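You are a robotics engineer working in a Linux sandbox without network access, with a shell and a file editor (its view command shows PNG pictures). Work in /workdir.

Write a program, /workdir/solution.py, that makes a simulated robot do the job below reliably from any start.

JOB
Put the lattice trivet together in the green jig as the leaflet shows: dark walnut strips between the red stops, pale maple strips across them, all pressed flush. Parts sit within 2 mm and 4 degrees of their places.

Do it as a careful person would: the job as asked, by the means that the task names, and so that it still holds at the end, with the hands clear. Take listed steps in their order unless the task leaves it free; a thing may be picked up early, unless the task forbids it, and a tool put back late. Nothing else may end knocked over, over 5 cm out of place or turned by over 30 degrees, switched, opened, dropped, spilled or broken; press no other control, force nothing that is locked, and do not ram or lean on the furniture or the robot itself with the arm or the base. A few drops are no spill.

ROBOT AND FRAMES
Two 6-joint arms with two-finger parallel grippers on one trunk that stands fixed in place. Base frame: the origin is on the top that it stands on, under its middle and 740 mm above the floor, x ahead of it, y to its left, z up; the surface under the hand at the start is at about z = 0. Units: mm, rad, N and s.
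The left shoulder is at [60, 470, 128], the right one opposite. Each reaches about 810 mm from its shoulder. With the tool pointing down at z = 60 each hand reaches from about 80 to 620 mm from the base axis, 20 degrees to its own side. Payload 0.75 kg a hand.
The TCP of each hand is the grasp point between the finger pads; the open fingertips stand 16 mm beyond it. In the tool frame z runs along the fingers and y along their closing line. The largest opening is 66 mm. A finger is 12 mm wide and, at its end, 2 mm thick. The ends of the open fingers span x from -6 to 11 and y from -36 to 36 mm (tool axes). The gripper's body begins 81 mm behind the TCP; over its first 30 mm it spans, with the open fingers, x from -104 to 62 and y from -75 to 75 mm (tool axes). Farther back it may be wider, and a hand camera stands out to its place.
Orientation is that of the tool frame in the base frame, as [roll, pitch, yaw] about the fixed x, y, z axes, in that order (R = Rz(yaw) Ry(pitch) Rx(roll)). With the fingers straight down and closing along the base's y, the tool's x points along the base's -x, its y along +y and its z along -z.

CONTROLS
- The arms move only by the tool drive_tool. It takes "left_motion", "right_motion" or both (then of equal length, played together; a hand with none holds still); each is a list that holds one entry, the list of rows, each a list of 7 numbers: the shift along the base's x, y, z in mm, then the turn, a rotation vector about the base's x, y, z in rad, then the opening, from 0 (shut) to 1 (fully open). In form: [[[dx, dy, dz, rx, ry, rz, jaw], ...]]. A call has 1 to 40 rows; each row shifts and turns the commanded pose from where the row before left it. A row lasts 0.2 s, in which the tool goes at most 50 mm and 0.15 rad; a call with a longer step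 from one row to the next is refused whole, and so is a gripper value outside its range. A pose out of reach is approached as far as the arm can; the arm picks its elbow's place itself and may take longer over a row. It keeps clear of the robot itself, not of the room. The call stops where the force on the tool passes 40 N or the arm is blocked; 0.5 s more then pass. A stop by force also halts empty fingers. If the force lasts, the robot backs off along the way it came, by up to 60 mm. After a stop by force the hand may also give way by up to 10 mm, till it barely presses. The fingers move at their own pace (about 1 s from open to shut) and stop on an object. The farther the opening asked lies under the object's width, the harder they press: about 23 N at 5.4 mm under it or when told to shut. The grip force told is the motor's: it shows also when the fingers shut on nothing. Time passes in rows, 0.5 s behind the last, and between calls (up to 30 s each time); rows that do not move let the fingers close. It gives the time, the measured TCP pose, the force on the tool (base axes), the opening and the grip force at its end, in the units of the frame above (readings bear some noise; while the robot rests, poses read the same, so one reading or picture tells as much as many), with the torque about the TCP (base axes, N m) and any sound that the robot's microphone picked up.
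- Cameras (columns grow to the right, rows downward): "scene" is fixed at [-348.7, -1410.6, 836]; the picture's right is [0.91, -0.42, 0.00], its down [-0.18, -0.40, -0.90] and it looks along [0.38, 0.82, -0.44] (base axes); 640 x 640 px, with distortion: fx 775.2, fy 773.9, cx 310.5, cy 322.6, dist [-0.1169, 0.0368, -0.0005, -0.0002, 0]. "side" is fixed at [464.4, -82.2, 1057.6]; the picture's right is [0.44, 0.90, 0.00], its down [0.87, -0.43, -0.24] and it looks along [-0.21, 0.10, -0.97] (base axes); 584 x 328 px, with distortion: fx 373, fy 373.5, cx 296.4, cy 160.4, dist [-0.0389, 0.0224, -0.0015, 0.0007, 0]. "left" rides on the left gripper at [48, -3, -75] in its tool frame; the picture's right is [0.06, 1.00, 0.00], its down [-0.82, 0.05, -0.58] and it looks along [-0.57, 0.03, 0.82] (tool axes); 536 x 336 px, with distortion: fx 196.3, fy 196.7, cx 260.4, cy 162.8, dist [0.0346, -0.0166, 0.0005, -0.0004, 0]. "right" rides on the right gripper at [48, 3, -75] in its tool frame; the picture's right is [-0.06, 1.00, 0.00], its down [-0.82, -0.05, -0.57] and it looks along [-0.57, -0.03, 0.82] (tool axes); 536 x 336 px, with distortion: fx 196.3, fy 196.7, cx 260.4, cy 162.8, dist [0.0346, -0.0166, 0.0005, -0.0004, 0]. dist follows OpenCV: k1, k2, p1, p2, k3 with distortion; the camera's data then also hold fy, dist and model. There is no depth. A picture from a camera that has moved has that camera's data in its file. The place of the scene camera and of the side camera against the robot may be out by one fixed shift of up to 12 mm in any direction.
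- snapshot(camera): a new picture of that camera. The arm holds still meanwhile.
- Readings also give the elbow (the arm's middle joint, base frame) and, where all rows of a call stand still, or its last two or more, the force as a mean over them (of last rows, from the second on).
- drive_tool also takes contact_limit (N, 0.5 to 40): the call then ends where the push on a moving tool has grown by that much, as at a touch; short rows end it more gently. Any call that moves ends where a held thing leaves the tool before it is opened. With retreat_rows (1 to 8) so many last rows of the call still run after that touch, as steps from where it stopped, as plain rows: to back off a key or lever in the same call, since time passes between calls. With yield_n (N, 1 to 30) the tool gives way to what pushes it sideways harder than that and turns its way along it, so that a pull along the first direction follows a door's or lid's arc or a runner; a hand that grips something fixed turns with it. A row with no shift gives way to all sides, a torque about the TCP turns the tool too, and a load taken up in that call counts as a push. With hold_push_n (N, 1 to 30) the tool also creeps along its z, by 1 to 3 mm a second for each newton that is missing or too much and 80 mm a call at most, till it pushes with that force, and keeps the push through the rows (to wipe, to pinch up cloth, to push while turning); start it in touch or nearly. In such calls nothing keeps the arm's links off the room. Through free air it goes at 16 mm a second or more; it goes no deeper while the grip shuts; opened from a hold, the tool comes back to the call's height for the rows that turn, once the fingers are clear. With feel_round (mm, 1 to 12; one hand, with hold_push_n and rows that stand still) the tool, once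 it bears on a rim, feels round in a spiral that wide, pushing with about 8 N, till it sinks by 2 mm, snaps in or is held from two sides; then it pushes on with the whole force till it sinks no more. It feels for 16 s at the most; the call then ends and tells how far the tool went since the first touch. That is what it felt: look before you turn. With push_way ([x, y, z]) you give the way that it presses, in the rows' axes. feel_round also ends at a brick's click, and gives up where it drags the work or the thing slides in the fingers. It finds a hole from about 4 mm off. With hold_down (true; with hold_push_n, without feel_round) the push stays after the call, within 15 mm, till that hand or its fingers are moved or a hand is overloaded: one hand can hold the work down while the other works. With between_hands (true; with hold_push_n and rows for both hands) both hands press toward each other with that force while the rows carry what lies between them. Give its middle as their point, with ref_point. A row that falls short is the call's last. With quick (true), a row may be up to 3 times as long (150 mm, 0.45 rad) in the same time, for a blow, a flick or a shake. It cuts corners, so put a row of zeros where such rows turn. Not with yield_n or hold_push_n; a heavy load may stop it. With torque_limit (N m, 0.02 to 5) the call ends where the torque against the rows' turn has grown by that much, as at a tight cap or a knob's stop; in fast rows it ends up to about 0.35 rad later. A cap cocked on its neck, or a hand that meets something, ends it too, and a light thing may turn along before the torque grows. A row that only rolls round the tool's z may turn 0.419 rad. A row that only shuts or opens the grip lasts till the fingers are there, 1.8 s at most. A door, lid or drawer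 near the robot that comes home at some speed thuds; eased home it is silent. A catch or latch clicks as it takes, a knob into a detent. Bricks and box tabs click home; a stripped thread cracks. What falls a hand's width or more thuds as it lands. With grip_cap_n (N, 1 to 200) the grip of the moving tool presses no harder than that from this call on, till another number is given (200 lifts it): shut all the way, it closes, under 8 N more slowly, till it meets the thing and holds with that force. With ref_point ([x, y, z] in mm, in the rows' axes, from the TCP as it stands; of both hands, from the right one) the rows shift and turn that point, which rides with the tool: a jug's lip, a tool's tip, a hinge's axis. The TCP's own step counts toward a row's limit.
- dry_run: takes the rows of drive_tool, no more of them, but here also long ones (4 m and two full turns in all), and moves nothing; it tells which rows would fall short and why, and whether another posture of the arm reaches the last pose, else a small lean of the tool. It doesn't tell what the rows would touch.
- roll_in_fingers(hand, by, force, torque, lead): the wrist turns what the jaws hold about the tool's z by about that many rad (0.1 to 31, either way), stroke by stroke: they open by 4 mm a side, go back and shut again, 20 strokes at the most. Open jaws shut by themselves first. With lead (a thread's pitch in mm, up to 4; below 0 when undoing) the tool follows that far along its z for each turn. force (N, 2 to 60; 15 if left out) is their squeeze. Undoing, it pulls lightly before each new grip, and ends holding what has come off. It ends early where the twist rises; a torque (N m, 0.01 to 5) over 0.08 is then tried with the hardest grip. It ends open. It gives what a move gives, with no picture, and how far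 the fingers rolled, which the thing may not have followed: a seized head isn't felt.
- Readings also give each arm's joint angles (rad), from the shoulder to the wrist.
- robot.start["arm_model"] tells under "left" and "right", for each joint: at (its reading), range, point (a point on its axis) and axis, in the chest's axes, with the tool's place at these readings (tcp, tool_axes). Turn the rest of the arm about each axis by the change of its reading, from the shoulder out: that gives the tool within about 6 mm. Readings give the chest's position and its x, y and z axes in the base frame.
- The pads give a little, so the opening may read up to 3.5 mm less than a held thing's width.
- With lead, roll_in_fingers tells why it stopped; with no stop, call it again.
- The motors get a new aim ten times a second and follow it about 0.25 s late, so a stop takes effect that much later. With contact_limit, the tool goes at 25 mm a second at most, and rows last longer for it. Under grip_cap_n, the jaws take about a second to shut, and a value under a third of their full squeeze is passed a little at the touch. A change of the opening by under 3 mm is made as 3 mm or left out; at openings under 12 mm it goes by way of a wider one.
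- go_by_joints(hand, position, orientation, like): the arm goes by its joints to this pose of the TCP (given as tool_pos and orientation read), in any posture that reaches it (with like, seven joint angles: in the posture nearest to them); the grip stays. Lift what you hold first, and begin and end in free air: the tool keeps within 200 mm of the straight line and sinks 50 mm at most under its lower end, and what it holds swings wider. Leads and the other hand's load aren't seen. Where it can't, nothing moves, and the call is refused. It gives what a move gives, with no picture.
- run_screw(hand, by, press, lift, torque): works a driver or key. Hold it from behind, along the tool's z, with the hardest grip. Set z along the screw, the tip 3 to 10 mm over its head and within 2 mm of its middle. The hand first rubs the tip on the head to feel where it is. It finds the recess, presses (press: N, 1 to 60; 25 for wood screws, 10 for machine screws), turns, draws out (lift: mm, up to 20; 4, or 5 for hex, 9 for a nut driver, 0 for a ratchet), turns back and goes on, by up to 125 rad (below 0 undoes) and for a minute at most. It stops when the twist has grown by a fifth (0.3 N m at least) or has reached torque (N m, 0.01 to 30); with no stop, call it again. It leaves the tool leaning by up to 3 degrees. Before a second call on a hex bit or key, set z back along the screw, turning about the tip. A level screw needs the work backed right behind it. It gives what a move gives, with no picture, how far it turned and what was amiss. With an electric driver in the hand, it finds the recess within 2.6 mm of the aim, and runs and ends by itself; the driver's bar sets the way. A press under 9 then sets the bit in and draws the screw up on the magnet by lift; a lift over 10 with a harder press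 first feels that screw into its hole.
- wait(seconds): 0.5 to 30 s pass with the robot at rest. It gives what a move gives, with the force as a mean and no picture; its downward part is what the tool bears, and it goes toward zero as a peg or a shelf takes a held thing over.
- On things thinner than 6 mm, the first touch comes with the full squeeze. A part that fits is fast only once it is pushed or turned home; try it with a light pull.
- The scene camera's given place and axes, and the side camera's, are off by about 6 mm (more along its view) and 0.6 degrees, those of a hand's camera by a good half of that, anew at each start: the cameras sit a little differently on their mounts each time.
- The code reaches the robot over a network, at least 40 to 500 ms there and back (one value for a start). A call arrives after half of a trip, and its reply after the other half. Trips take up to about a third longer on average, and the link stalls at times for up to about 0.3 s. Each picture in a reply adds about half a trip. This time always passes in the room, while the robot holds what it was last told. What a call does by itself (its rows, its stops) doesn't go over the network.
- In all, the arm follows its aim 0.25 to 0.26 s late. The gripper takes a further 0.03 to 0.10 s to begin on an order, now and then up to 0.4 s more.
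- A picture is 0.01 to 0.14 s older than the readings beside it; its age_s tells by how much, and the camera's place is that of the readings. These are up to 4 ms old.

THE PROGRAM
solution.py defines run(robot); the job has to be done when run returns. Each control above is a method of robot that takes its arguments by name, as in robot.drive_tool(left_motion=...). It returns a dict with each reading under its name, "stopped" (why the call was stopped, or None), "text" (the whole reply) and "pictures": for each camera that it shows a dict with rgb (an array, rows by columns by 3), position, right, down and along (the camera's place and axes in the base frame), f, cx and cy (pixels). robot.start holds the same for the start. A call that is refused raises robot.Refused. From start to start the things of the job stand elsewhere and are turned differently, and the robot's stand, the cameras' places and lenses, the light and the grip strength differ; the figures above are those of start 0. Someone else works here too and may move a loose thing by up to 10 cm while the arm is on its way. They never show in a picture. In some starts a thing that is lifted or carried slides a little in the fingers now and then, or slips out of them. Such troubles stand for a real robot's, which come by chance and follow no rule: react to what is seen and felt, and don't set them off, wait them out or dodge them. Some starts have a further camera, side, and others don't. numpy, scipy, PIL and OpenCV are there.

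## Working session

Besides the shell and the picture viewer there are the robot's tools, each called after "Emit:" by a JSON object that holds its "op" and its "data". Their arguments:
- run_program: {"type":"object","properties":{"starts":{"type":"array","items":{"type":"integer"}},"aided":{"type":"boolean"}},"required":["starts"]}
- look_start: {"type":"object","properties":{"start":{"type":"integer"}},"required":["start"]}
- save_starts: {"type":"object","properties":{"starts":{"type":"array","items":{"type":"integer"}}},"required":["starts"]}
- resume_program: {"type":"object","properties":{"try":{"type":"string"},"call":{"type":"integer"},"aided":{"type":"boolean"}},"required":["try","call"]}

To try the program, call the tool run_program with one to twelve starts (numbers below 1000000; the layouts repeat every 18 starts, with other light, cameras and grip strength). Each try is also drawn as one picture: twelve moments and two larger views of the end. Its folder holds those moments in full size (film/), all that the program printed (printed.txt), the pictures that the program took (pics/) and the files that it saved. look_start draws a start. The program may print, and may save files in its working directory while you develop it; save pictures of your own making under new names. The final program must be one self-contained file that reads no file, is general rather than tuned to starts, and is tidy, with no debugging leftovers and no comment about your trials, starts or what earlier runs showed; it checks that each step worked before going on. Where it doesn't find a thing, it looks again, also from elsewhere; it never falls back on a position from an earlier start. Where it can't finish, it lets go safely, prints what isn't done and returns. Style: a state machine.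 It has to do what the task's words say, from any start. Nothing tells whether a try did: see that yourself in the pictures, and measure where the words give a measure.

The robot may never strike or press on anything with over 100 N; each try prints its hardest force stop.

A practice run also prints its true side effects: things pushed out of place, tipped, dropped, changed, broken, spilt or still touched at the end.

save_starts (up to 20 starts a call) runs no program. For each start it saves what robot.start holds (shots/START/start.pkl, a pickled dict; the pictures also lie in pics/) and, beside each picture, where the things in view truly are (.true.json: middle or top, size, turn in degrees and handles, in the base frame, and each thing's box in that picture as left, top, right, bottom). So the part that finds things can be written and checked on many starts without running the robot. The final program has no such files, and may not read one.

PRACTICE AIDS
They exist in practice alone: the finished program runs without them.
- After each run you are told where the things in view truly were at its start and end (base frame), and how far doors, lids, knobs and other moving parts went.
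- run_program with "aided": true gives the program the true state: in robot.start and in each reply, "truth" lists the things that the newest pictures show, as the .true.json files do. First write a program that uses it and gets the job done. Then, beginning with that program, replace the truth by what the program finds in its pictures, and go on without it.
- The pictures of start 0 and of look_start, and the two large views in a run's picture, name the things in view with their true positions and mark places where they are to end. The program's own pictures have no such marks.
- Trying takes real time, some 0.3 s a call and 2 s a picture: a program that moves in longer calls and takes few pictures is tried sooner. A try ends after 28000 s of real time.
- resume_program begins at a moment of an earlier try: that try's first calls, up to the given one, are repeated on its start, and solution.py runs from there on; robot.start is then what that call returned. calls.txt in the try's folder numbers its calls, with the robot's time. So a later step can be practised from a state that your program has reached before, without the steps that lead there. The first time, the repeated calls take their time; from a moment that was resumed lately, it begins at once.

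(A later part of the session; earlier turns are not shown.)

```bash
cd /workdir/dev; cat p4.py; cat dbg.py
```

```text
# ---------------------------------------------------------------- the bench

WOOD_NAMES = {WALNUT: "walnut", MAPLE: "maple"}


@dataclass(frozen=True)
class Slot:
    """The place of one strip in the jig."""
    wood: int
    row: int

    @property
    def length(self):
        return LONG if abs(self.row) < 2 else SHORT

    @property
    def kind(self):
        return self.wood, self.length

    def strip(self, jig):
        offset = self.row * PITCH
        x, y, yaw = (offset, 0, np.pi / 2) if self.wood == WALNUT else (0, offset, 0)
        return Strip(self.wood, self.length, jig @ level(x, y, HEIGHT / 2, yaw), tracked=True)

    def __str__(self):
        return f"{'long' if self.length == LONG else 'short'} {WOOD_NAMES[self.wood]} strip in row {self.row:+d}"


# The leaflet's steps, in its order.
STEPS = [[Slot(wood, row) for row in rows] for wood in (WALNUT, MAPLE) for rows in ((0, -1, 1), (-2, 2))]
KIT = {step[0].kind: len(step) for step in STEPS}

# Points on one finger in the tool frame, y counted from its pad outward, and on the gripper's rail.
FINGER_POINTS = np.array([[-2, 0, 16.5], [8, 0, 16.5], [-2, 2, 16.5], [8, 2, 16.5], [-5, 1, 7], [-5, 5, 7], [10, 5, 7],
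                          [3, 10, -2], [3, 15, -13], [3, 24, -36]])
RAIL_POINTS = np.array(box_corners((-30, 0, 30), (-75, 75), (-81,)))


class Bench:
    """What is known of the jig and the strips, and the looks that tell it."""

    def __init__(self, arms):
        self.arms = arms
        self.jig = None
        self.sightings = []
        self.loose = []
        self.filled = []
        self.barred = []        # places where putting a strip down has failed

    def calibrate(self, arm, tool):
        """Adds a sighting of the tool in the jig's frame; refits all joint offsets and the jig's place."""
        for other, _, earlier in self.sightings:
            if other is arm and np.linalg.norm(gap(tool, earlier) * (1, 1, 1, 200, 200, 200)) < 60:
                return
        self.sightings.append((arm, arm.angles, tool))
        prior = np.diag(np.r_[np.tile([1, 1.5, 1.5, 3, 3, 3], 2) * DEG, 1e3, 1e3, 10] ** -2.0)
        weight = np.array([1.2, 1.2, 1.2, 0.25 * DEG, 0.25 * DEG, 0.25 * DEG]) ** -2
        for _ in range(4):
            information = prior.copy()
            pull = -prior @ np.concatenate([a.offsets for a in self.arms] + [np.zeros(3)])
            for seen_by, angles, seen in self.sightings:
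                pose, slopes = seen_by.forward(angles + seen_by.offsets)
                x, y, _ = pose[:3, 3] - self.jig[:3, 3]
                rows = np.zeros((6, 15))
                first = 6 * self.arms.index(seen_by)
                rows[:, first:first + 6] = slopes
                rows[[0, 1, 0, 1, 5], [12, 13, 14, 14, 14]] = -1, -1, y, -x, -1
                information += rows.T @ (rows * weight[:, None])
                pull += rows.T @ (weight * gap(self.jig @ seen, pose))
            change = np.linalg.solve(information, pull)
            for i, each in enumerate(self.arms):
                each.offsets = each.offsets + change[6 * i:6 * i + 6]
            self.jig = moved(self.jig, np.r_[change[12:14], 0, 0, 0, change[14]])

    def sight_jig(self, arm, picture):
        """Searches a whole picture for the jig and calibrates by it; tells whether it was there."""
        if arm.mount is None:
            arm.mount = find_mount(picture, arm.read_mount, arm.width)
            if arm.mount is None:
                return False
            picture.hide_fingers(arm.mount, arm.width)
        seen = find_jig(picture, arm.pose @ arm.mount)
        if seen is not None:
            seen = seen if seen[0, 0] > 0 else seen @ HALF_TURN
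            if self.jig is None:
                self.jig = level(*seen[:2, 3], PLATE_TOP, heading(seen))
            self.calibrate(arm, inverse(seen) @ arm.pose)
        return seen is not None

    def fixed(self):
        return [Body(JIG, self.jig)] + [slot.strip(self.jig) for slot in self.filled]

    def look(self, arm, held=None):
        """Takes a picture and, where it shows enough of the jig, corrects the arm's pose by it.

        A held strip is given at its pose in the tool frame.  Returns the picture and the camera's pose.
        """
        picture = arm.picture()
        arm.error = np.zeros(6)
        bodies, tool = self.fixed(), arm.pose
        blockers = self.loose + ([held.at(tool @ held.pose)] if held else [])
        camera, cov = fit(picture, tool @ arm.mount, spread(tool, 2.5, 0.7), bodies, (7, 5, 3, 2.5), blockers)
        if bodies[0].support > 0.7 and bodies[0].shown > 45:
            arm.error = gap(camera @ inverse(arm.mount), tool)
        DEBUG.look(self, arm, picture, camera, bodies, blockers)  #DBG
        return picture, arm.pose @ arm.mount

    def measure(self, picture, camera, slot):
        """The strip in a slot as a picture shows it, or None if it isn't to be seen there."""
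        wanted = slot.strip(self.jig)
        others = [body for body in self.fixed() if not np.allclose(body.pose, wanted.pose) or body.shape is JIG]
        for shift, turn in (((0.3, 0.8, 2), (1, 1.5, 0.5)), ((4, 3, 3), (3, 2, 2))):
            strip = track(picture, camera, wanted.at(wanted.pose, spread(wanted.pose, shift, turn)), others)
            DEBUG.show(picture, camera, [strip], f"slot{slot.wood}{slot.row:+d}")  #DBG
            if strip.support > 0.72 and strip.shown > 25 and likeness(picture, camera, strip, others) > 0.3:
                return strip
        return None

    def open_slots(self):
        """The empty slots of the first step that isn't finished."""
        empty = ([slot for slot in step if slot not in self.filled] for step in STEPS)
        return next((slots for slots in empty if slots), [])

    def missing(self):
        """The kinds of which not every strip is accounted for."""
        return [kind for kind in KIT if sum(each.kind == kind for each in self.loose + self.filled) < KIT[kind]]

    def is_on_jig(self, strip):
        return abs(apply(inverse(self.jig), strip.line())[:, :2]).max(1).min() < PLATE_HALF

    def is_contradicted(self, picture, camera, strip):
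        """Whether a picture shows that a loose strip doesn't lie as it is thought to."""
        others = [body for body in self.fixed() + self.loose if body is not strip]
        _, shown = picture.plan_view(camera, strip.line()[None])
        if shown.mean() < 0.7:
            return False
        fitted = refit(picture, camera, strip.at(strip.pose, spread(strip.bed(), 5, (2, 1.5, 2))), others)
        return fitted.shown > 60 and (fitted.support < 0.45 or shown.all() and not fitted.is_borne_out())

    def is_on_leaflet(self, camera, strip):
        """Whether what was taken for a strip is a part of the leaflet."""
        (x, y, _), (eye_x, eye_y, _) = apply(inverse(self.jig), [strip.pose[:3, 3], camera[:3, 3]])
        return x > PLATE_HALF and abs(np.interp(PLATE_HALF, (eye_x, x), (eye_y, y))) < 230

    def spot(self, picture, camera, fallen):
        """Brings the list of loose strips up to date by a picture; looks for fallen ones too, if asked."""
        self.loose = [strip for strip in self.loose if not self.is_contradicted(picture, camera, strip)]
        before = list(self.loose)  #DBG
        for slot in self.open_slots() if fallen else ():
            strip = self.measure(picture, camera, slot) if slot.kind in self.missing() else None
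            if strip and not coincides(camera, strip, self.loose):
                self.loose.append(strip.at(strip.pose))
        for wood in {wood for wood, _ in self.missing()}:
            strips = find_strips(picture, camera, wood, self.fixed() + self.loose, fallen)
            self.loose += [strip for strip in strips if not self.is_on_leaflet(camera, strip)]
        DEBUG.show(picture, camera, [s for s in self.loose if s not in before], "spot")  #DBG

    def clashes(self, tool, opening, strip):
        """How many points of the gripper come down on something other than this strip."""
        fingers = [(FINGER_POINTS + (0, width / 2, 0)) * (1, side, 1)
                   for side in (-1, 1) for width in (WIDTH + 2, opening)]
        points, above = apply(tool, np.concatenate([*fingers, RAIL_POINTS])), tool[:3, 3] + (0, 0, 1e5)
        others = [body for body in self.fixed() + self.loose if body is not strip]
        return (sum(crosses_boxes(above, points, body, 1.0, False).sum() for body in others)
                + (apply(tool, RAIL_POINTS)[:, 2] < 7).sum())


_print, _log = print, open("log.txt", "w")
def print(*a, loud=True):
    _print(*a, file=_log, flush=True)
    if loud and not str(a[0]).startswith((" ", "==")): _print(*a)


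class DEBUG:
    n = 0
    dump = True
    robot = None
    reply = None
    np.set_printoptions(precision=1, suppress=True, linewidth=220)

    def state(job, state):
        if DEBUG.robot is None:
            DEBUG.robot = job.robot
            for name in ("drive_tool", "snapshot"):
                def wrapped(_f=getattr(job.robot, name), _n=name, **k):
                    r = _f(**k); DEBUG.calls += 1
                    if _n == "snapshot": DEBUG.reply = r; DEBUG.n += 1
                    else:
                        DEBUG.time, DEBUG.text = r["time"], r["text"]
                        for line in r["text"].split("\n"):
                            if "sound" in line or "heard" in line: print("      SOUND", line)
                    return r
                setattr(job.robot, name, wrapped)
        print(f"== {state.name} t={DEBUG.time} pic={DEBUG.n}")
    time = 0
    calls = 0

    def note(*a):
        print("  ", *[round(float(x), 1) if isinstance(x, (float, np.floating)) else x for x in a])

    def look(bench, arm, picture, camera, bodies, blockers):
        import pickle, copy
        DEBUG.bodies, DEBUG.blockers, DEBUG.arm = bodies, blockers, arm
        print("      look", DEBUG.n, arm.hand, [(b.shown, round(b.support, 2)) for b in bodies if b.shown > 15], "err", arm.error * [1, 1, 1, 57, 57, 57])

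    def show(picture, camera, strips, tag, prior=None):
        import pickle, os
        truth = (DEBUG.reply or {}).get("truth") or []
        for s in strips:
            t = min((t for t in truth if WOOD_NAMES[s.wood] in t["name"]), key=lambda t: np.linalg.norm(t["centre"] - s.pose[:3, 3]), default=None)
            print("      ", tag, WOOD_NAMES[s.wood], s.length, s.pose[:3, 3], round(heading(s.pose) / DEG, 1), "sup", round(s.support, 2), s.shown, "roll", s.roll, "like", round(s.likeness, 2), [int(e) for e in s.ends],
                  "" if t is None else f"truth {t['size'][0]} {t['centre']} {t['yaw']} tilt {t.get('tilt')} {t.get('foot_top_z')}")
        pack = lambda b: (getattr(b, "wood", None), getattr(b, "length", None), b.pose)
        pickle.dump(dict(data=DEBUG.reply["pictures"], free=np.packbits(picture.free), camera=camera, strips=[pack(s) for s in strips], bodies=[pack(b) for b in DEBUG.bodies],
                         blockers=[pack(b) for b in DEBUG.blockers], prior=prior, truth=truth, tool=DEBUG.arm.pose), open(f"d{DEBUG.n:03d}{tag}.pkl", "wb")) if DEBUG.dump else None
        im = cv2.resize(picture.rgb[:, :, ::-1].astype(np.uint8), None, fx=2, fy=2, interpolation=cv2.INTER_CUBIC)
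        allb = [*[b for b in DEBUG.bodies if not (tag.startswith('slot') and b.shape is strips[0].shape and np.linalg.norm(b.pose[:3, 3] - strips[0].pose[:3, 3]) < 15)], *strips]
        for b in allb:
            i, px, n, kk, w = visible_edges(picture, camera, b, allb)
            if not len(i): continue
            t, f = picture.find_edges(px, n, kk, 2.5); ok = f & (np.linalg.norm(t - px, axis=1) < 1.3)
            for p, o in zip(px, ok): cv2.circle(im, tuple(np.rint((p + .5) * 2 - .5).astype(int)), 1, ((255, 80, 0) if b not in strips else (0, 255, 0)) if o else (0, 0, 255), -1)
        im = np.ascontiguousarray(im[::-1, ::-1]); cv2.putText(im, f"{DEBUG.n} {tag}", (10, 30), 0, 1, (0, 255, 255), 2)
        cv2.imwrite(f"v{DEBUG.n:03d}{tag}.jpg", im, [1, 80])


DROPS = 0.0
if DROPS:
    _carry, _rng = Job.carry, None
    def carry(self):
        global _rng
        move, arm = self.move, self.move.arm
        _rng = _rng or np.random.default_rng(int(abs(arm.home_pose[0, 3]) * 1000))
        if move.strip.roll or self.setbacks.count(len(self.bench.filled)) > 2 or _rng.random() > DROPS:
            return _carry(self)
        move.start = arm.pose @ self.held.pose
        stages = carry_stages(move, self.bench.jig) + [raised(move.goal, 10 if move.strip.wood == WALNUT else 24)] * bool(move.slot)
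        route = arm.route([p @ inverse(self.held.pose) for p in stages], 28, self.held.pose)
        k = int(_rng.integers(3, len(route) + 4)); roll = _rng.choice([0, 0, 0, -40, 40]) * (k < len(route) - 6)
        arm.follow(arm.path(route[:k]))
        if roll: arm.go(rolled(raised(arm.pose @ self.held.pose, 10), roll * DEG) @ inverse(self.held.pose), about=self.held.pose)
        print(f"   TESTDROP {k}/{len(route)} roll {roll}")
        arm.opening = 40
        if roll or k >= len(route): arm.send([arm.command])
        else: arm.follow(arm.path(route[k:k + 3]), free=False)
        arm.go(raised(arm.pose, 25)); arm.set_opening(0)
        raise Stopped("test drop")
    Job.carry = carry
```

```bash
cd /workdir/dev; sed -n 1,300p p5.py
```

```text
# ---------------------------------------------------------------- planning

CARRY_HEIGHT = 60.0
GRIP_OPENING, GRIP_DEPTH = 28.0, 3.0
# A fallen strip is set on its edge at this roll and pushed over: opening, way sideways and way up, stage by stage.
TIPPING = 53 * DEG
TIPPING_STROKE = ((0, 6, -4), (21, 15, -4), (27, 25, 2))
# How far behind a strip's middle the fingers may take it.  The first place keeps both ends in the
# camera's view and lies between two crossing strips; the others do for a move on the bench.
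GRIP_PLACES = {LONG: (63, 21, 95, -21), SHORT: (21, 52, -21)}
LEAN_COSTS = {0.0: 0, 10 * DEG: 1, 20 * DEG: 2.5, -12 * DEG: 2}
GRIPPER_CORNERS = np.array(box_corners((-104, 70), (-75, 75), (-81,)))
# Places round the jig, as x, y and heading in degrees: where a strip may be put down,
# and, for either side, where the camera looks for strips, first and then further.
PARKING = [*itertools.product(range(-240, -40, 40), range(-300, 301, 60), [90]),
           *itertools.product((-120, -60, 0), (*range(-365, -160, 40), *range(165, 370, 40)), [0])]
FIRST_VIEWS = [(-50, 240, 0), (-50, 300, -90), (-50, 420, 0)]
FURTHER_VIEWS = [(-110, 240, 0), (-110, 180, -45), (-50, 300, -45), (70, 480, -45), (-50, 60, -90),
                 (-50, 180, -90), (10, 360, 45), (-170, 0, -90), (0, 20, 0)]


@dataclass
class Move:
    """One arm takes a strip's bed from start to goal.

    hold is the tool's pose on that bed, roll the quarter turns by which the strip lies rolled on it.
    """
    cost: float
    arm: Arm
    strip: Strip
    start: np.ndarray
    hold: np.ndarray
    roll: int
    goal: np.ndarray = None
    slot: Slot = None


def view_pose(point, yaw, height, lean, back=48.0):
    """A pose of the tool whose camera has a point on the bench in view between the fingers."""
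    return fingers_at(level(*point[:2], height, yaw) @ frame((-back, 0, 0)), lean)


def views_of(strip, height, lean):
    """Poses of the tool that show a strip: from its two ends and from its two sides."""
    point, yaw = strip.pose[:3, 3], heading(strip.pose)
    return [view_pose(point, yaw + quarter * QUARTER, height + 30 * (quarter % 2), lean, -20 if quarter % 2 else 48)
            for quarter in range(4)]


def meets_leaflet(jig, tool):
    """Whether the gripper's body comes near the leaflet, which leans back behind the jig."""
    x, y, z = apply(inverse(jig) @ tool, GRIPPER_CORNERS).T
    return bool(((x > PLATE_HALF + 12 + 0.35 * z) & (abs(y) < 250)).any())


def effort(arm, tool, jig):
    """How awkward a pose of the tool is for an arm; infinite where it won't do."""
    stretch, twist = arm.stretch(raised(tool, max(0, 85 - tool[2, 3]))), abs(arm.twist(tool)) / DEG
    out = np.linalg.norm(tool[:2, 3] - arm.shoulder[:2])
    if stretch > REACH or twist > 160 or out < 130 or meets_leaflet(jig, tool):
        return np.inf
    return max(0, stretch - 530) / 12 + max(0, twist - 90) / 25 + max(0, 220 - out) / 20


def grips(bench, strip, spare):
    """The ways to take hold of a strip, as moves without a goal; with spare, also at the other places."""
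    found = []
    places = GRIP_PLACES[strip.length][:None if spare else 1]
    for start, place, lean in itertools.product((strip.bed(), strip.bed() @ HALF_TURN), places, LEAN_COSTS):
        roll = strip.at(strip.facing(start[:3, 0])).roll
        hold = fingers_at(frame((-place, 0, -1 if roll else -GRIP_DEPTH)), lean)
        cost = LEAN_COSTS[lean] + 3 * (place != places[0]) + 3 * bench.clashes(start @ hold, GRIP_OPENING, strip)
        for arm in bench.arms:
            found.append(Move(cost + effort(arm, start @ hold, bench.jig), arm, strip, start, hold, roll))
    return [move for move in found if move.cost < np.inf]


def taken_to(bench, moves, place, slot=None):
    """The moves with a place as their goal, either way round.  A fallen strip is tipped toward upright."""
    found = []
    for move, goal in itertools.product(moves, (place, place @ HALF_TURN)):
        goal = rolled(raised(goal, 2.3 * bool(move.roll)), -np.sign(move.roll) * TIPPING)
        cost = move.cost + 1.5 * effort(move.arm, goal @ move.hold, bench.jig)
        if cost < np.inf:
            found.append(replace(move, cost=cost, goal=goal, slot=slot))
    return found


def moves_into(bench, strip, slots):
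    """The moves that take a strip straight into one of the slots."""
    moves = [] if strip.roll else grips(bench, strip, False)
    return [move for slot in slots if slot.kind == strip.kind
            for move in taken_to(bench, moves, slot.strip(bench.jig).pose, slot)]


def is_free_place(bench, parked, strip):
    """Whether a strip may be parked there: clear of the jig, the robot and the other strips."""
    line = parked.line()
    return (abs(apply(inverse(bench.jig), line)[:, :2]).max(1).min() > PLATE_HALF + 30 and line[:, 0].min() > 30
            and parked.distance(np.zeros(3)) > 100 and all(parked.distance(arm.shoulder) > 140 for arm in bench.arms)
            and all(other is strip or other.distance(line).min() > 35 for other in bench.loose)
            and all(parked.distance(place) > 30 for place in bench.barred))


def moves_aside(bench, strip, moves, slots):
    """The moves with a free place on the bench as their goal, rated also by the way on from there."""
    found = []
    for x, y, yaw in PARKING:
        parked = strip.at(bench.jig @ level(x, y, HEIGHT / 2 - PLATE_TOP, yaw * DEG))
        if is_free_place(bench, parked, strip):
            onward = min((move.cost for move in moves_into(bench, parked, slots)), default=50)
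            found += [replace(move, cost=move.cost + onward + 7) for move in taken_to(bench, moves, parked.pose)]
    return found


def tipping_stages(goal, hold):
    """The tool's poses after it has set a strip on its edge: the stroke, then back and upright."""
    stroke = [frame(np.r_[way * goal[:2, 2] / np.sin(TIPPING), up]) @ goal @ hold for _, way, up in TIPPING_STROKE]
    return [*stroke, drawn_back(stroke[-1], 35), level(*goal[:2, 3], 70, heading(goal)) @ hold]


def has_room(bench, move):
    """Whether the leaning hand stays clear of other things while it tips a strip over."""
    tools = [move.goal @ move.hold, raised(tipping_stages(move.goal, move.hold)[2], -2)] if move.roll else []
    return not any(bench.clashes(tool, GRIP_OPENING, move.strip) or meets_leaflet(bench.jig, tool) for tool in tools)


def carry_stages(move, jig):
    """The bed's poses on its way: up, away from the leaflet, across while it turns, and over its goal."""
    stages = []
    for end in (move.start, move.goal):
        high = level(*end[:2, 3], CARRY_HEIGHT + HEIGHT / 2, heading(end))
        x = apply(inverse(jig), high[:3, 3])[0]
        excess = x + move.strip.length / 2 - PLATE_HALF + 8
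        turns = abs(wrap(heading(move.start) - heading(move.goal))) > 20 * DEG
        back = frame(-excess * jig[:3, 0]) @ high
        lengthwise = abs(end[:3, 0] @ jig[:3, 0]) > 0.5
        stages.append([high, back] if excess > 0 and (turns or lengthwise and end is move.start) else [high])
    return stages[0] + stages[1][::-1]


# ---------------------------------------------------------------- the job

MOST_SETBACKS = 10


class State(Enum):
    CALIBRATE = auto()
    SURVEY = auto()
    PLAN = auto()
    GRIP = auto()
    CARRY = auto()
    SET_ASIDE = auto()
    SEAT = auto()
    PRESS = auto()
    CHECK = auto()
    RECOVER = auto()
    GIVE_UP = auto()
    FINISH = auto()
    END = auto()


class Job:
    """The state machine.  Each state is a method that returns the next state."""

    def __init__(self, robot):
        self.robot = robot
        self.arms = [Arm(robot, "left"), Arm(robot, "right")]
        self.bench = Bench(self.arms)
        self.active = None      # the arm that is not at its rest
        self.move = None        # the move in hand
        self.held = None        # the strip in the fingers, in the tool frame
        self.lost = None        # a strip to be looked for, where it was last
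        self.slot = None        # the slot to be pressed, and the points at which
        self.presses = []
        self.unchecked = []     # filled slots that have to be looked at
        self.pressed = []       # slots pressed since their strip was last laid in
        self.failed_grips = []
        self.setbacks = []      # for each one, how many slots were filled then

    def run(self):
        state = State.CALIBRATE
        while state is not State.END:
            DEBUG.state(self, state)  #DBG
            try:
                state = getattr(self, state.name.lower())()
            except (Stopped, self.robot.Refused, np.linalg.LinAlgError) as trouble:
                state = self.setback(f"{state.name}: {trouble}", State.RECOVER)

    def setback(self, text, state):
        """Reports a trouble and goes on with a state, unless the job no longer gets on."""
        print(text)
        self.setbacks.append(len(self.bench.filled))
        return state if self.setbacks.count(self.setbacks[-1]) <= MOST_SETBACKS else State.GIVE_UP

    def doubt_lattice(self):
        """Marks the top layer for a check.  Maple strips that lie right hold the walnut ones right."""
        filled = self.bench.filled
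        self.unchecked = [slot for slot in filled if slot.wood == MAPLE] or list(filled)

    # -------- moving an empty hand

    def rest_pose(self, arm):
        return fingers_at(level(*(arm.shoulder[:2] + (220, -20 * arm.side)), 170, 0))

    def use(self, arm):
        """Makes room for an arm: the other one goes to its rest."""
        other = self.active
        if other not in (None, arm) and not self.travel(other, self.rest_pose(other)):
            other.go(raised(other.pose, 80))
            other.jump(self.rest_pose(other))
        self.active = arm

    def travel(self, arm, goal):
        """Takes an empty hand to a pose above everything on the bench; tells whether there was a way."""
        self.use(arm)
        start = arm.pose
        stages = [arm.within_reach(raised(pose, 85 - pose[2, 3])) for pose in (start, goal) if pose[2, 3] < 80]
        if start[2, 3] < 60:
            stages.insert(0, raised(start, 65 - start[2, 3]))
        route = arm.route([*stages, goal], 42)
        if not arm.can_follow(route):
            return False
        arm.follow(arm.path(route))
        return True

    def visit(self, tools, opening, exact=False):
        """Takes a hand to one pose after another, the handiest first; yields the arm and the pose.

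        Unless exact, a pose may be shifted into an arm's reach.
        """
        options = []
        for (index, tool), arm in itertools.product(enumerate(tools), self.arms):
            pose = tool if exact else arm.within_reach(tool)
            cost = effort(arm, pose, self.bench.jig) + np.linalg.norm(gap(pose, tool)) / 15
            if cost < 12:
                options.append((cost, index, arm, pose))
        while options:
            options.sort(key=lambda option: option[0] + 4 * (option[2] is not self.active)
                         + 2 * np.linalg.norm(gap(option[3], option[2].pose)[3:]))
            _, index, arm, pose = options.pop(0)
            arm.opening = opening
            if self.travel(arm, pose):
                options = [option for option in options if option[1] != index]
                yield arm, pose

    def looks(self, tools):
        """Yields the picture and the camera's pose from one pose of the tool after another."""
        for arm, _ in self.visit(tools, FULL_OPENING):
            yield self.bench.look(arm)

    # -------- handling a strip

    def is_holding(self):
        width = HEIGHT if self.move.roll % 2 else WIDTH
        return width - 3.6 < self.move.arm.width < width + 1.5

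    def choose(self, moves):
        """Takes up the cheapest move that the robot can make; tells whether there was one."""
        moves = sorted(moves, key=lambda move: move.cost + (move.arm is not self.active))
        for move in itertools.islice((move for move in moves if has_room(self.bench, move)), 40):
            self.use(move.arm)
            stages = carry_stages(move, self.bench.jig)
            tools = [bed @ move.hold for bed in (stages[0], move.start, *stages, move.goal)]
            tools += tipping_stages(move.goal, move.hold) if move.roll else []
            if move.arm.can_follow(move.arm.route(tools, 60, inverse(move.hold))):
                self.move = move
                DEBUG.note("move", move.arm.hand, move.cost, str(move.slot), move.start[:3, 3], heading(move.start) / DEG, move.goal[:3, 3], heading(move.goal) / DEG, move.hold[:3, 3], "roll", move.roll)  #DBG
                return True
        return False

    def put_aside(self, reason):
        """Plans to put the held strip down on the bench, to be gripped anew."""
        arm = self.move.arm
        strip = self.held.at(arm.pose @ self.held.pose)
        holding = Move(0, arm, strip, strip.bed(), inverse(self.held.pose), self.move.roll)
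        self.doubt_lattice()
        if not self.choose(moves_aside(self.bench, strip, [holding], self.bench.open_slots())):
            self.move = replace(self.move, slot=None)
        return self.setback(reason, State.CARRY)

    def watch(self, *doubts):
        """Looks at the held strip and the jig; returns the strip where it is now, or None.

        Each doubt is a shift and a turn by which it may have moved in the fingers.
        """
        arm, bench = self.move.arm, self.bench
        picture, camera = bench.look(arm, self.held)
        pose = arm.pose @ self.held.pose
        for shift, turn in doubts:
            expected = self.held.at(pose, spread(pose, shift, turn, apply(arm.pose, TIP)))
            strip = track(picture, camera, expected, bench.fixed() + bench.loose)
            DEBUG.show(picture, camera, [strip], "held", pose)  #DBG
            DEBUG.note("inhand", gap(inverse(arm.pose) @ strip.pose, self.held.pose) * [1, 1, 1, 57, 57, 57])  #DBG
            if strip.support > 0.65:
                self.held = strip.at(inverse(arm.pose) @ strip.pose)
                return strip
        return None
```

```bash
cd /workdir/dev; sed -n 300,600p p5.py
```

```text
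        return None

    def bring(self, pose, speed=8.0, free=True):
        """Takes the held strip to a pose."""
        self.move.arm.go(pose @ inverse(self.held.pose), speed=speed, free=free)

    def felt_miss(self, goal):
        """Where the held strip's ends lie from those of a goal pose, by the arm's readings."""
        return self.held.at(self.move.arm.pose @ self.held.pose).miss(goal)

    def line_up(self, pose):
        """Approaches a pose of the held strip again and again, till it is met closely."""
        for _ in range(6):
            self.move.arm.approach(pose @ inverse(self.held.pose))
            DEBUG.note("hover", self.felt_miss(pose).ravel())  #DBG
            if (abs(self.felt_miss(pose)) < (0.9, 0.7, 2)).all():
                break

    def land(self, aim, walnut):
        """Lowers the held strip and pushes it down; harder once a maple strip's notches have taken."""
        arm = self.move.arm
        for height in (0,) if walnut else (14, 5):
            self.bring(raised(aim, height), speed=6, free=False)
            DEBUG.note("level", height, self.felt_miss(aim).ravel(), "F", arm.force)  #DBG
            if self.felt_miss(aim)[0, 2] > height + 4:
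                break
        arm.push(4, 8, 8)
        DEBUG.note("pushed", self.felt_miss(aim).ravel(), "F", arm.force)  #DBG
        if not walnut and self.felt_miss(aim)[0, 2] < 6:
            for force in (12, 18):
                arm.push(force / 2, force, force)
                DEBUG.note("pushed", self.felt_miss(aim).ravel(), "F", arm.force)  #DBG

    def let_go(self):
        arm = self.move.arm
        arm.push(0, 0)
        arm.set_opening(GRIP_OPENING)
        self.held = None
        arm.go(raised(arm.pose, 30), speed=12)

    # -------- states

    def calibrate(self):
        """Finds each camera's mount and the jig, and from views of the jig the joints' offsets."""
        bench = self.bench
        for arm in self.arms if not self.setbacks else ():
            bench.sight_jig(arm, Picture(self.robot.start["pictures"][arm.hand]))
            arm.jump(self.rest_pose(arm))
        for arm, y in itertools.product(self.arms, (0, 120, -120)):
            if bench.jig is None and self.travel(arm, arm.within_reach(view_pose((300, y), 0, 220, -15 * DEG))):
                bench.sight_jig(arm, arm.picture())
        if bench.jig is None:
            return self.setback("The jig is not to be seen.", State.CALIBRATE)
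        for arm in self.arms:
            middle, seen = bench.jig[:3, 3] + (-20, 20 * arm.side, 0), 0
            for yaw, height, lean in ((45, 150, -10), (90, 90, 0), (0, 70, 0), (50, 70, 10)):
                pose = view_pose(middle, -arm.side * yaw * DEG, height + 10 * len(self.setbacks), lean * DEG)
                seen += self.travel(arm, arm.within_reach(pose)) and bench.sight_jig(arm, arm.picture())
                DEBUG.note("calib", arm.hand, seen, arm.offsets / DEG, bench.jig[:3, 3], heading(bench.jig) / DEG)  #DBG
            if seen < 2:
                return self.setback(f"The {arm.hand} camera does not see the jig.", State.CALIBRATE)
        return State.SURVEY

    def survey(self):
        """Looks round till every strip is accounted for, beginning where one was lost."""
        bench, troubled = self.bench, bool(self.setbacks)
        rounds = [views_of(self.lost, 130, -10 * DEG)] if self.lost else []
        for views in (FIRST_VIEWS, FURTHER_VIEWS):
            rounds.append([view_pose(apply(bench.jig, (x, y * side, 0)), side * yaw * DEG, 230, -15 * DEG)
                           for x, y, yaw in views for side in (-1, 1)])
        for picture, camera in itertools.chain.from_iterable(map(self.looks, rounds)):
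            bench.spot(picture, camera, troubled)
            if not bench.missing():
                break
        self.lost = None
        return State.PLAN

    def plan(self):
        """Chooses what comes next: a strip that has strayed onto the jig, a check, or the leaflet's next strip."""
        bench, slots = self.bench, self.bench.open_slots()
        strips = [strip for strip in bench.loose if bench.is_on_jig(strip) or strip.pose[2, 3] > HEIGHT / 2 + 5]
        strips = [strip for strip in strips if strip.pose[2, 3] > max(other.pose[2, 3] for other in strips) - 7]
        for strip, slot in itertools.product(strips, slots):
            miss = abs(strip.miss(slot.strip(bench.jig).pose))
            if strip.kind == slot.kind and not strip.roll and (miss < (2.5, 2, 9)).all() and self.pressed.count(slot) < 2:
                bench.loose.remove(strip)
                place = GRIP_PLACES[slot.length][0]
                self.slot, self.presses = slot, list(apply(strip.pose, [(x, 0, HEIGHT / 2) for x in (-place, place)]))
                return State.PRESS
        if not strips and self.unchecked:
            return State.CHECK
        if not strips and not slots:
            return State.FINISH
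        strips = strips or [strip for strip in bench.loose if strip.kind == slots[0].kind]
        moves = [move for strip in strips for move in moves_into(bench, strip, slots)]
        if min((move.cost for move in moves), default=np.inf) > 7 or self.failed_grips:
            moves += [move for strip in strips for move in moves_aside(bench, strip, grips(bench, strip, True), slots)]
        for move, tool in itertools.product(moves, self.failed_grips):
            move.cost += 6 * (np.linalg.norm(gap(move.start @ move.hold, tool) * (1, 1, 1, 30, 30, 30)) < 15)
        if self.choose(moves):
            return State.GRIP
        return self.setback("No strip for the next slot is in sight and in reach.", State.SURVEY)

    def grip(self):
        """Looks at the strip from above and from close by, and takes it if it still lies as it did."""
        move, bench = self.move, self.bench
        arm, strip = move.arm, move.strip.at(move.strip.facing(move.start[:3, 0]))
        self.failed_grips.append(move.start @ move.hold)
        arm.opening = FULL_OPENING
        if not self.travel(arm, arm.within_reach(drawn_back(move.start @ move.hold, 80, 20))):
            return self.setback("There is no way to the strip.", State.PLAN)
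        bench.loose.remove(move.strip)
        self.lost = strip
        fallen = strip.roll or strip.pose[2, 3] > HEIGHT / 2 + 4
        for look, doubt in enumerate((5, 2.5, 2, 2)):
            picture, camera = bench.look(arm)
            cov = spread(strip.bed(), (doubt, doubt, 4 if fallen else 2.5), (5, 3, 2) if fallen else (0.5, 0.8, 2))
            fitted = refit(picture, camera, strip.at(strip.pose, cov), bench.fixed() + bench.loose)
            DEBUG.show(picture, camera, [fitted], "grip")  #DBG
            if not fitted.is_borne_out() or not (look or any(fitted.ends)):
                return self.setback("The strip no longer lies as it did.", State.SURVEY)
            strip = fitted if fallen else strip.at(fitted.bed())
            tool = strip.bed() @ move.hold
            off = gap(tool, arm.pose)
            DEBUG.note("grip", fitted.pose[:3, 3], off * [1, 1, 1, 57, 57, 57])  #DBG
            if (abs(off[:3] @ tool[:3, :3]) < (4, 3.5, 35)).all():
                break
            arm.opening = GRIP_OPENING
            arm.go(drawn_back(tool, 24), speed=20)
        arm.go(tool, speed=8)
        arm.set_opening(0)
        DEBUG.note("width", arm.width, gap(tool, arm.pose) * [1, 1, 1, 57, 57, 57])  #DBG
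        if not self.is_holding():
            self.let_go()
            return self.setback("The fingers did not close on the strip as they should.", State.SURVEY)
        self.held = strip.at(inverse(raised(move.hold, arm.pose[2, 3] - tool[2, 3])))
        self.lost, self.failed_grips = None, []
        return State.CARRY

    def carry(self):
        """Lifts the strip and takes it, low, to above its goal."""
        move = self.move
        arm = move.arm
        move.start = arm.pose @ self.held.pose
        first, *stages = (pose @ inverse(self.held.pose) for pose in carry_stages(move, self.bench.jig))
        arm.go(first, speed=15, about=self.held.pose)
        arm.go(*stages, speed=28, about=self.held.pose)
        if not self.is_holding():
            return self.setback("The strip has left the fingers.", State.RECOVER)
        return State.SEAT if move.slot else State.SET_ASIDE

    def set_aside(self):
        """Puts the strip down on the bench.  A fallen one is set on its edge and pushed over."""
        arm, goal, strip = self.move.arm, self.move.goal, self.held
        arm.go(raised(goal, 14) @ inverse(strip.pose), speed=20, about=strip.pose)
        self.bring(raised(goal, -1), speed=5, free=False)
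        arm.push(2, 4)
        if not self.move.roll:
            self.let_go()
            self.bench.loose.append(strip.at(goal))
            return State.PLAN
        *stroke, back, upright = tipping_stages(arm.pose @ strip.pose, inverse(strip.pose))
        self.held, self.lost = None, strip.at(goal)
        for tool, (opening, _, _) in zip(stroke, TIPPING_STROKE):
            arm.opening = opening
            arm.follow(arm.path([tool] * 3), free=False)
            DEBUG.note("tip", gap(arm.pose, tool)[:3], "F", arm.force)  #DBG
        arm.go(back, upright, speed=15)
        return self.setback("A fallen strip has been tipped over.", State.SURVEY)

    def seat(self):
        """Lines the strip up over its slot by sight, lowers it, and looks whether it has gone in."""
        move, bench = self.move, self.bench
        arm, goal, slot = move.arm, move.goal, move.slot
        walnut = slot.wood == WALNUT
        hover, aim = (10 if walnut else 24), goal
        if walnut:
            # The fingers can push it down the chamfer of the near stop, and of the blocks beside an outer row.
            aim = frame(-0.5 * goal[:3, 0] - 0.6 * int(slot.row / 2) * bench.jig[:3, 0]) @ goal
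        for _ in range(6):
            # A little aside from the slot, no edge of the jig lies close behind the strip's end.
            self.bring(raised(goal, hover + 5) @ frame((6, 0, 0)), speed=15)
            seen = self.watch(((3, 0.6, 1.5), (0.7, 2.5, 0.6)), ((8, 1, 5), (2, 7, 1.5)))
            tool = raised(goal, 3) @ inverse(self.held.pose)
            if seen is None or bench.clashes(tool, GRIP_OPENING, None) or meets_leaflet(bench.jig, tool):
                return self.put_aside("The strip has shifted in the fingers.")
            self.line_up(raised(aim, hover))
            self.land(aim, walnut)
            seen = self.watch(((0.2, 0.1, 0.3), (0.1, 1.5, 0.1)))
            if seen is not None: DEBUG.note("down", slot.wood, seen.miss(goal).ravel(), "F", arm.force)  #DBG
            if seen is not None and (seen.miss(goal)[:, 2] < (2.2, 5)).all() and abs(seen.miss(goal)[:, :2]).max() < 1.6:
                self.let_go()
                self.slot, self.presses = slot, [apply(goal, (GRIP_PLACES[slot.length][0], 0, HEIGHT / 2))]
                self.pressed = []
                return State.PRESS
            arm.go(raised(arm.pose, hover - self.felt_miss(goal)[:, 2].min()), speed=10)
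        return self.put_aside(f"The {slot} does not go in.")

    def press(self):
        """Presses the strip flush with the shut fingertips."""
        bench, slot = self.bench, self.slot
        bench.filled.append(slot)
        self.pressed.append(slot)
        self.unchecked = [slot, *self.unchecked]
        if slot.length == SHORT and not any(other.length == SHORT for other in self.bench.open_slots()):
            self.doubt_lattice()
        force = 8 if slot.wood == WALNUT else 20
        for point in self.presses:
            above = [fingers_at(level(*point + (0, 0, 35), heading(bench.jig) + quarter * QUARTER), lean)
                     for quarter in range(4) for lean in LEAN_COSTS]
            for arm, pose in self.visit([pose for pose in above if not meets_leaflet(bench.jig, raised(pose, -35))], 0, True):
                bench.look(arm)
                for _ in range(3):
                    arm.approach(raised(pose, -27))
                    DEBUG.note("over", gap(arm.pose, raised(pose, -27))[:3])  #DBG
                    if np.linalg.norm(gap(arm.pose, pose)[:2]) < 2:
                        break
                arm.go(raised(pose, -36), speed=5, free=False)
                for share in (0.6, 1):
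                    arm.push(share * force / 2, share * force, share * force)
                    DEBUG.note("pressed", gap(arm.pose, raised(pose, -35))[:3], "F", arm.force)  #DBG
                arm.push(0, 0)
                arm.go(raised(arm.pose, 25), speed=10)
                break
        return State.CHECK

    def check(self):
        """Looks at a filled slot till one view shows its strip in place; else the strip counts as loose."""
        bench, slot = self.bench, self.unchecked[0]
        astray = None
        for picture, camera in self.looks(views_of(slot.strip(bench.jig), 75, 0)):
            for each in set(self.unchecked):
                strip = bench.measure(picture, camera, each)
                DEBUG.note("check", str(each), strip and strip.miss(each.strip(bench.jig).pose).ravel())  #DBG
                if strip and (abs(strip.miss(each.strip(bench.jig).pose)) < (1.5, 1.4, 2.4)).all():
                    self.unchecked = [other for other in self.unchecked if other != each]
                elif strip and each == slot:
                    astray = strip.at(strip.pose)
            if slot not in self.unchecked:
                return State.PLAN
        self.unchecked = [other for other in self.unchecked if other != slot]
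        bench.filled.remove(slot)
        if astray:
            bench.loose.append(astray)
        self.lost = None if astray else slot.strip(bench.jig)
        return self.setback(f"The {slot} is not in its place.", State.PLAN if astray else State.SURVEY)

    def recover(self):
        """After a stop or a loss: lifts the hand, then puts its strip aside or goes to look for it."""
        arm = self.active
        if not self.bench.sightings or arm is None:
            return State.CALIBRATE
        DEBUG.note("RECOVER", arm.hand, arm.width, arm.pose[:3, 3], arm.force)  #DBG
        if self.held and not self.is_holding():
            self.held, self.lost = None, self.held.at(arm.pose @ self.held.pose)
        if not self.held:
            arm.set_opening(GRIP_OPENING)
        lifted = raised(arm.pose, max(10, 85 - arm.pose[2, 3]))
        upright = level(*lifted[:3, 3], heading(lifted @ HALF_TURN)) @ frame(axes=fingers_at(np.eye(4))[:3, :3])
        arm.go(lifted if arm.can_follow(arm.route([lifted])) else upright, speed=12, free=False)
        arm.jump(arm.pose)
        if self.held:
            self.bench.barred.append(self.move.goal[:3, 3])
            return self.put_aside("The strip is put aside.")
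        self.doubt_lattice()
        return State.SURVEY if self.lost else State.PLAN

    def give_up(self):
        """Puts down what is held and tells what is left undone."""
        with suppress(Stopped, self.robot.Refused):
            if self.held and self.is_holding():
                self.put_aside("Giving up.")
                self.carry()
                self.set_aside()
        for slot in itertools.chain(*STEPS):
            if slot not in self.bench.filled or slot in self.unchecked:
                print(f"Not done: the {slot}.")
        return self.withdraw()

    def finish(self):
        print("All ten strips lie flush in their places.")
        return self.withdraw()

    def withdraw(self):
        with suppress(Stopped, self.robot.Refused):
            if self.active:
                self.active.set_opening(GRIP_OPENING)
                self.use(self.arms[self.active is self.arms[0]])
        return State.END


def run(robot):
    Job(robot).run()
```

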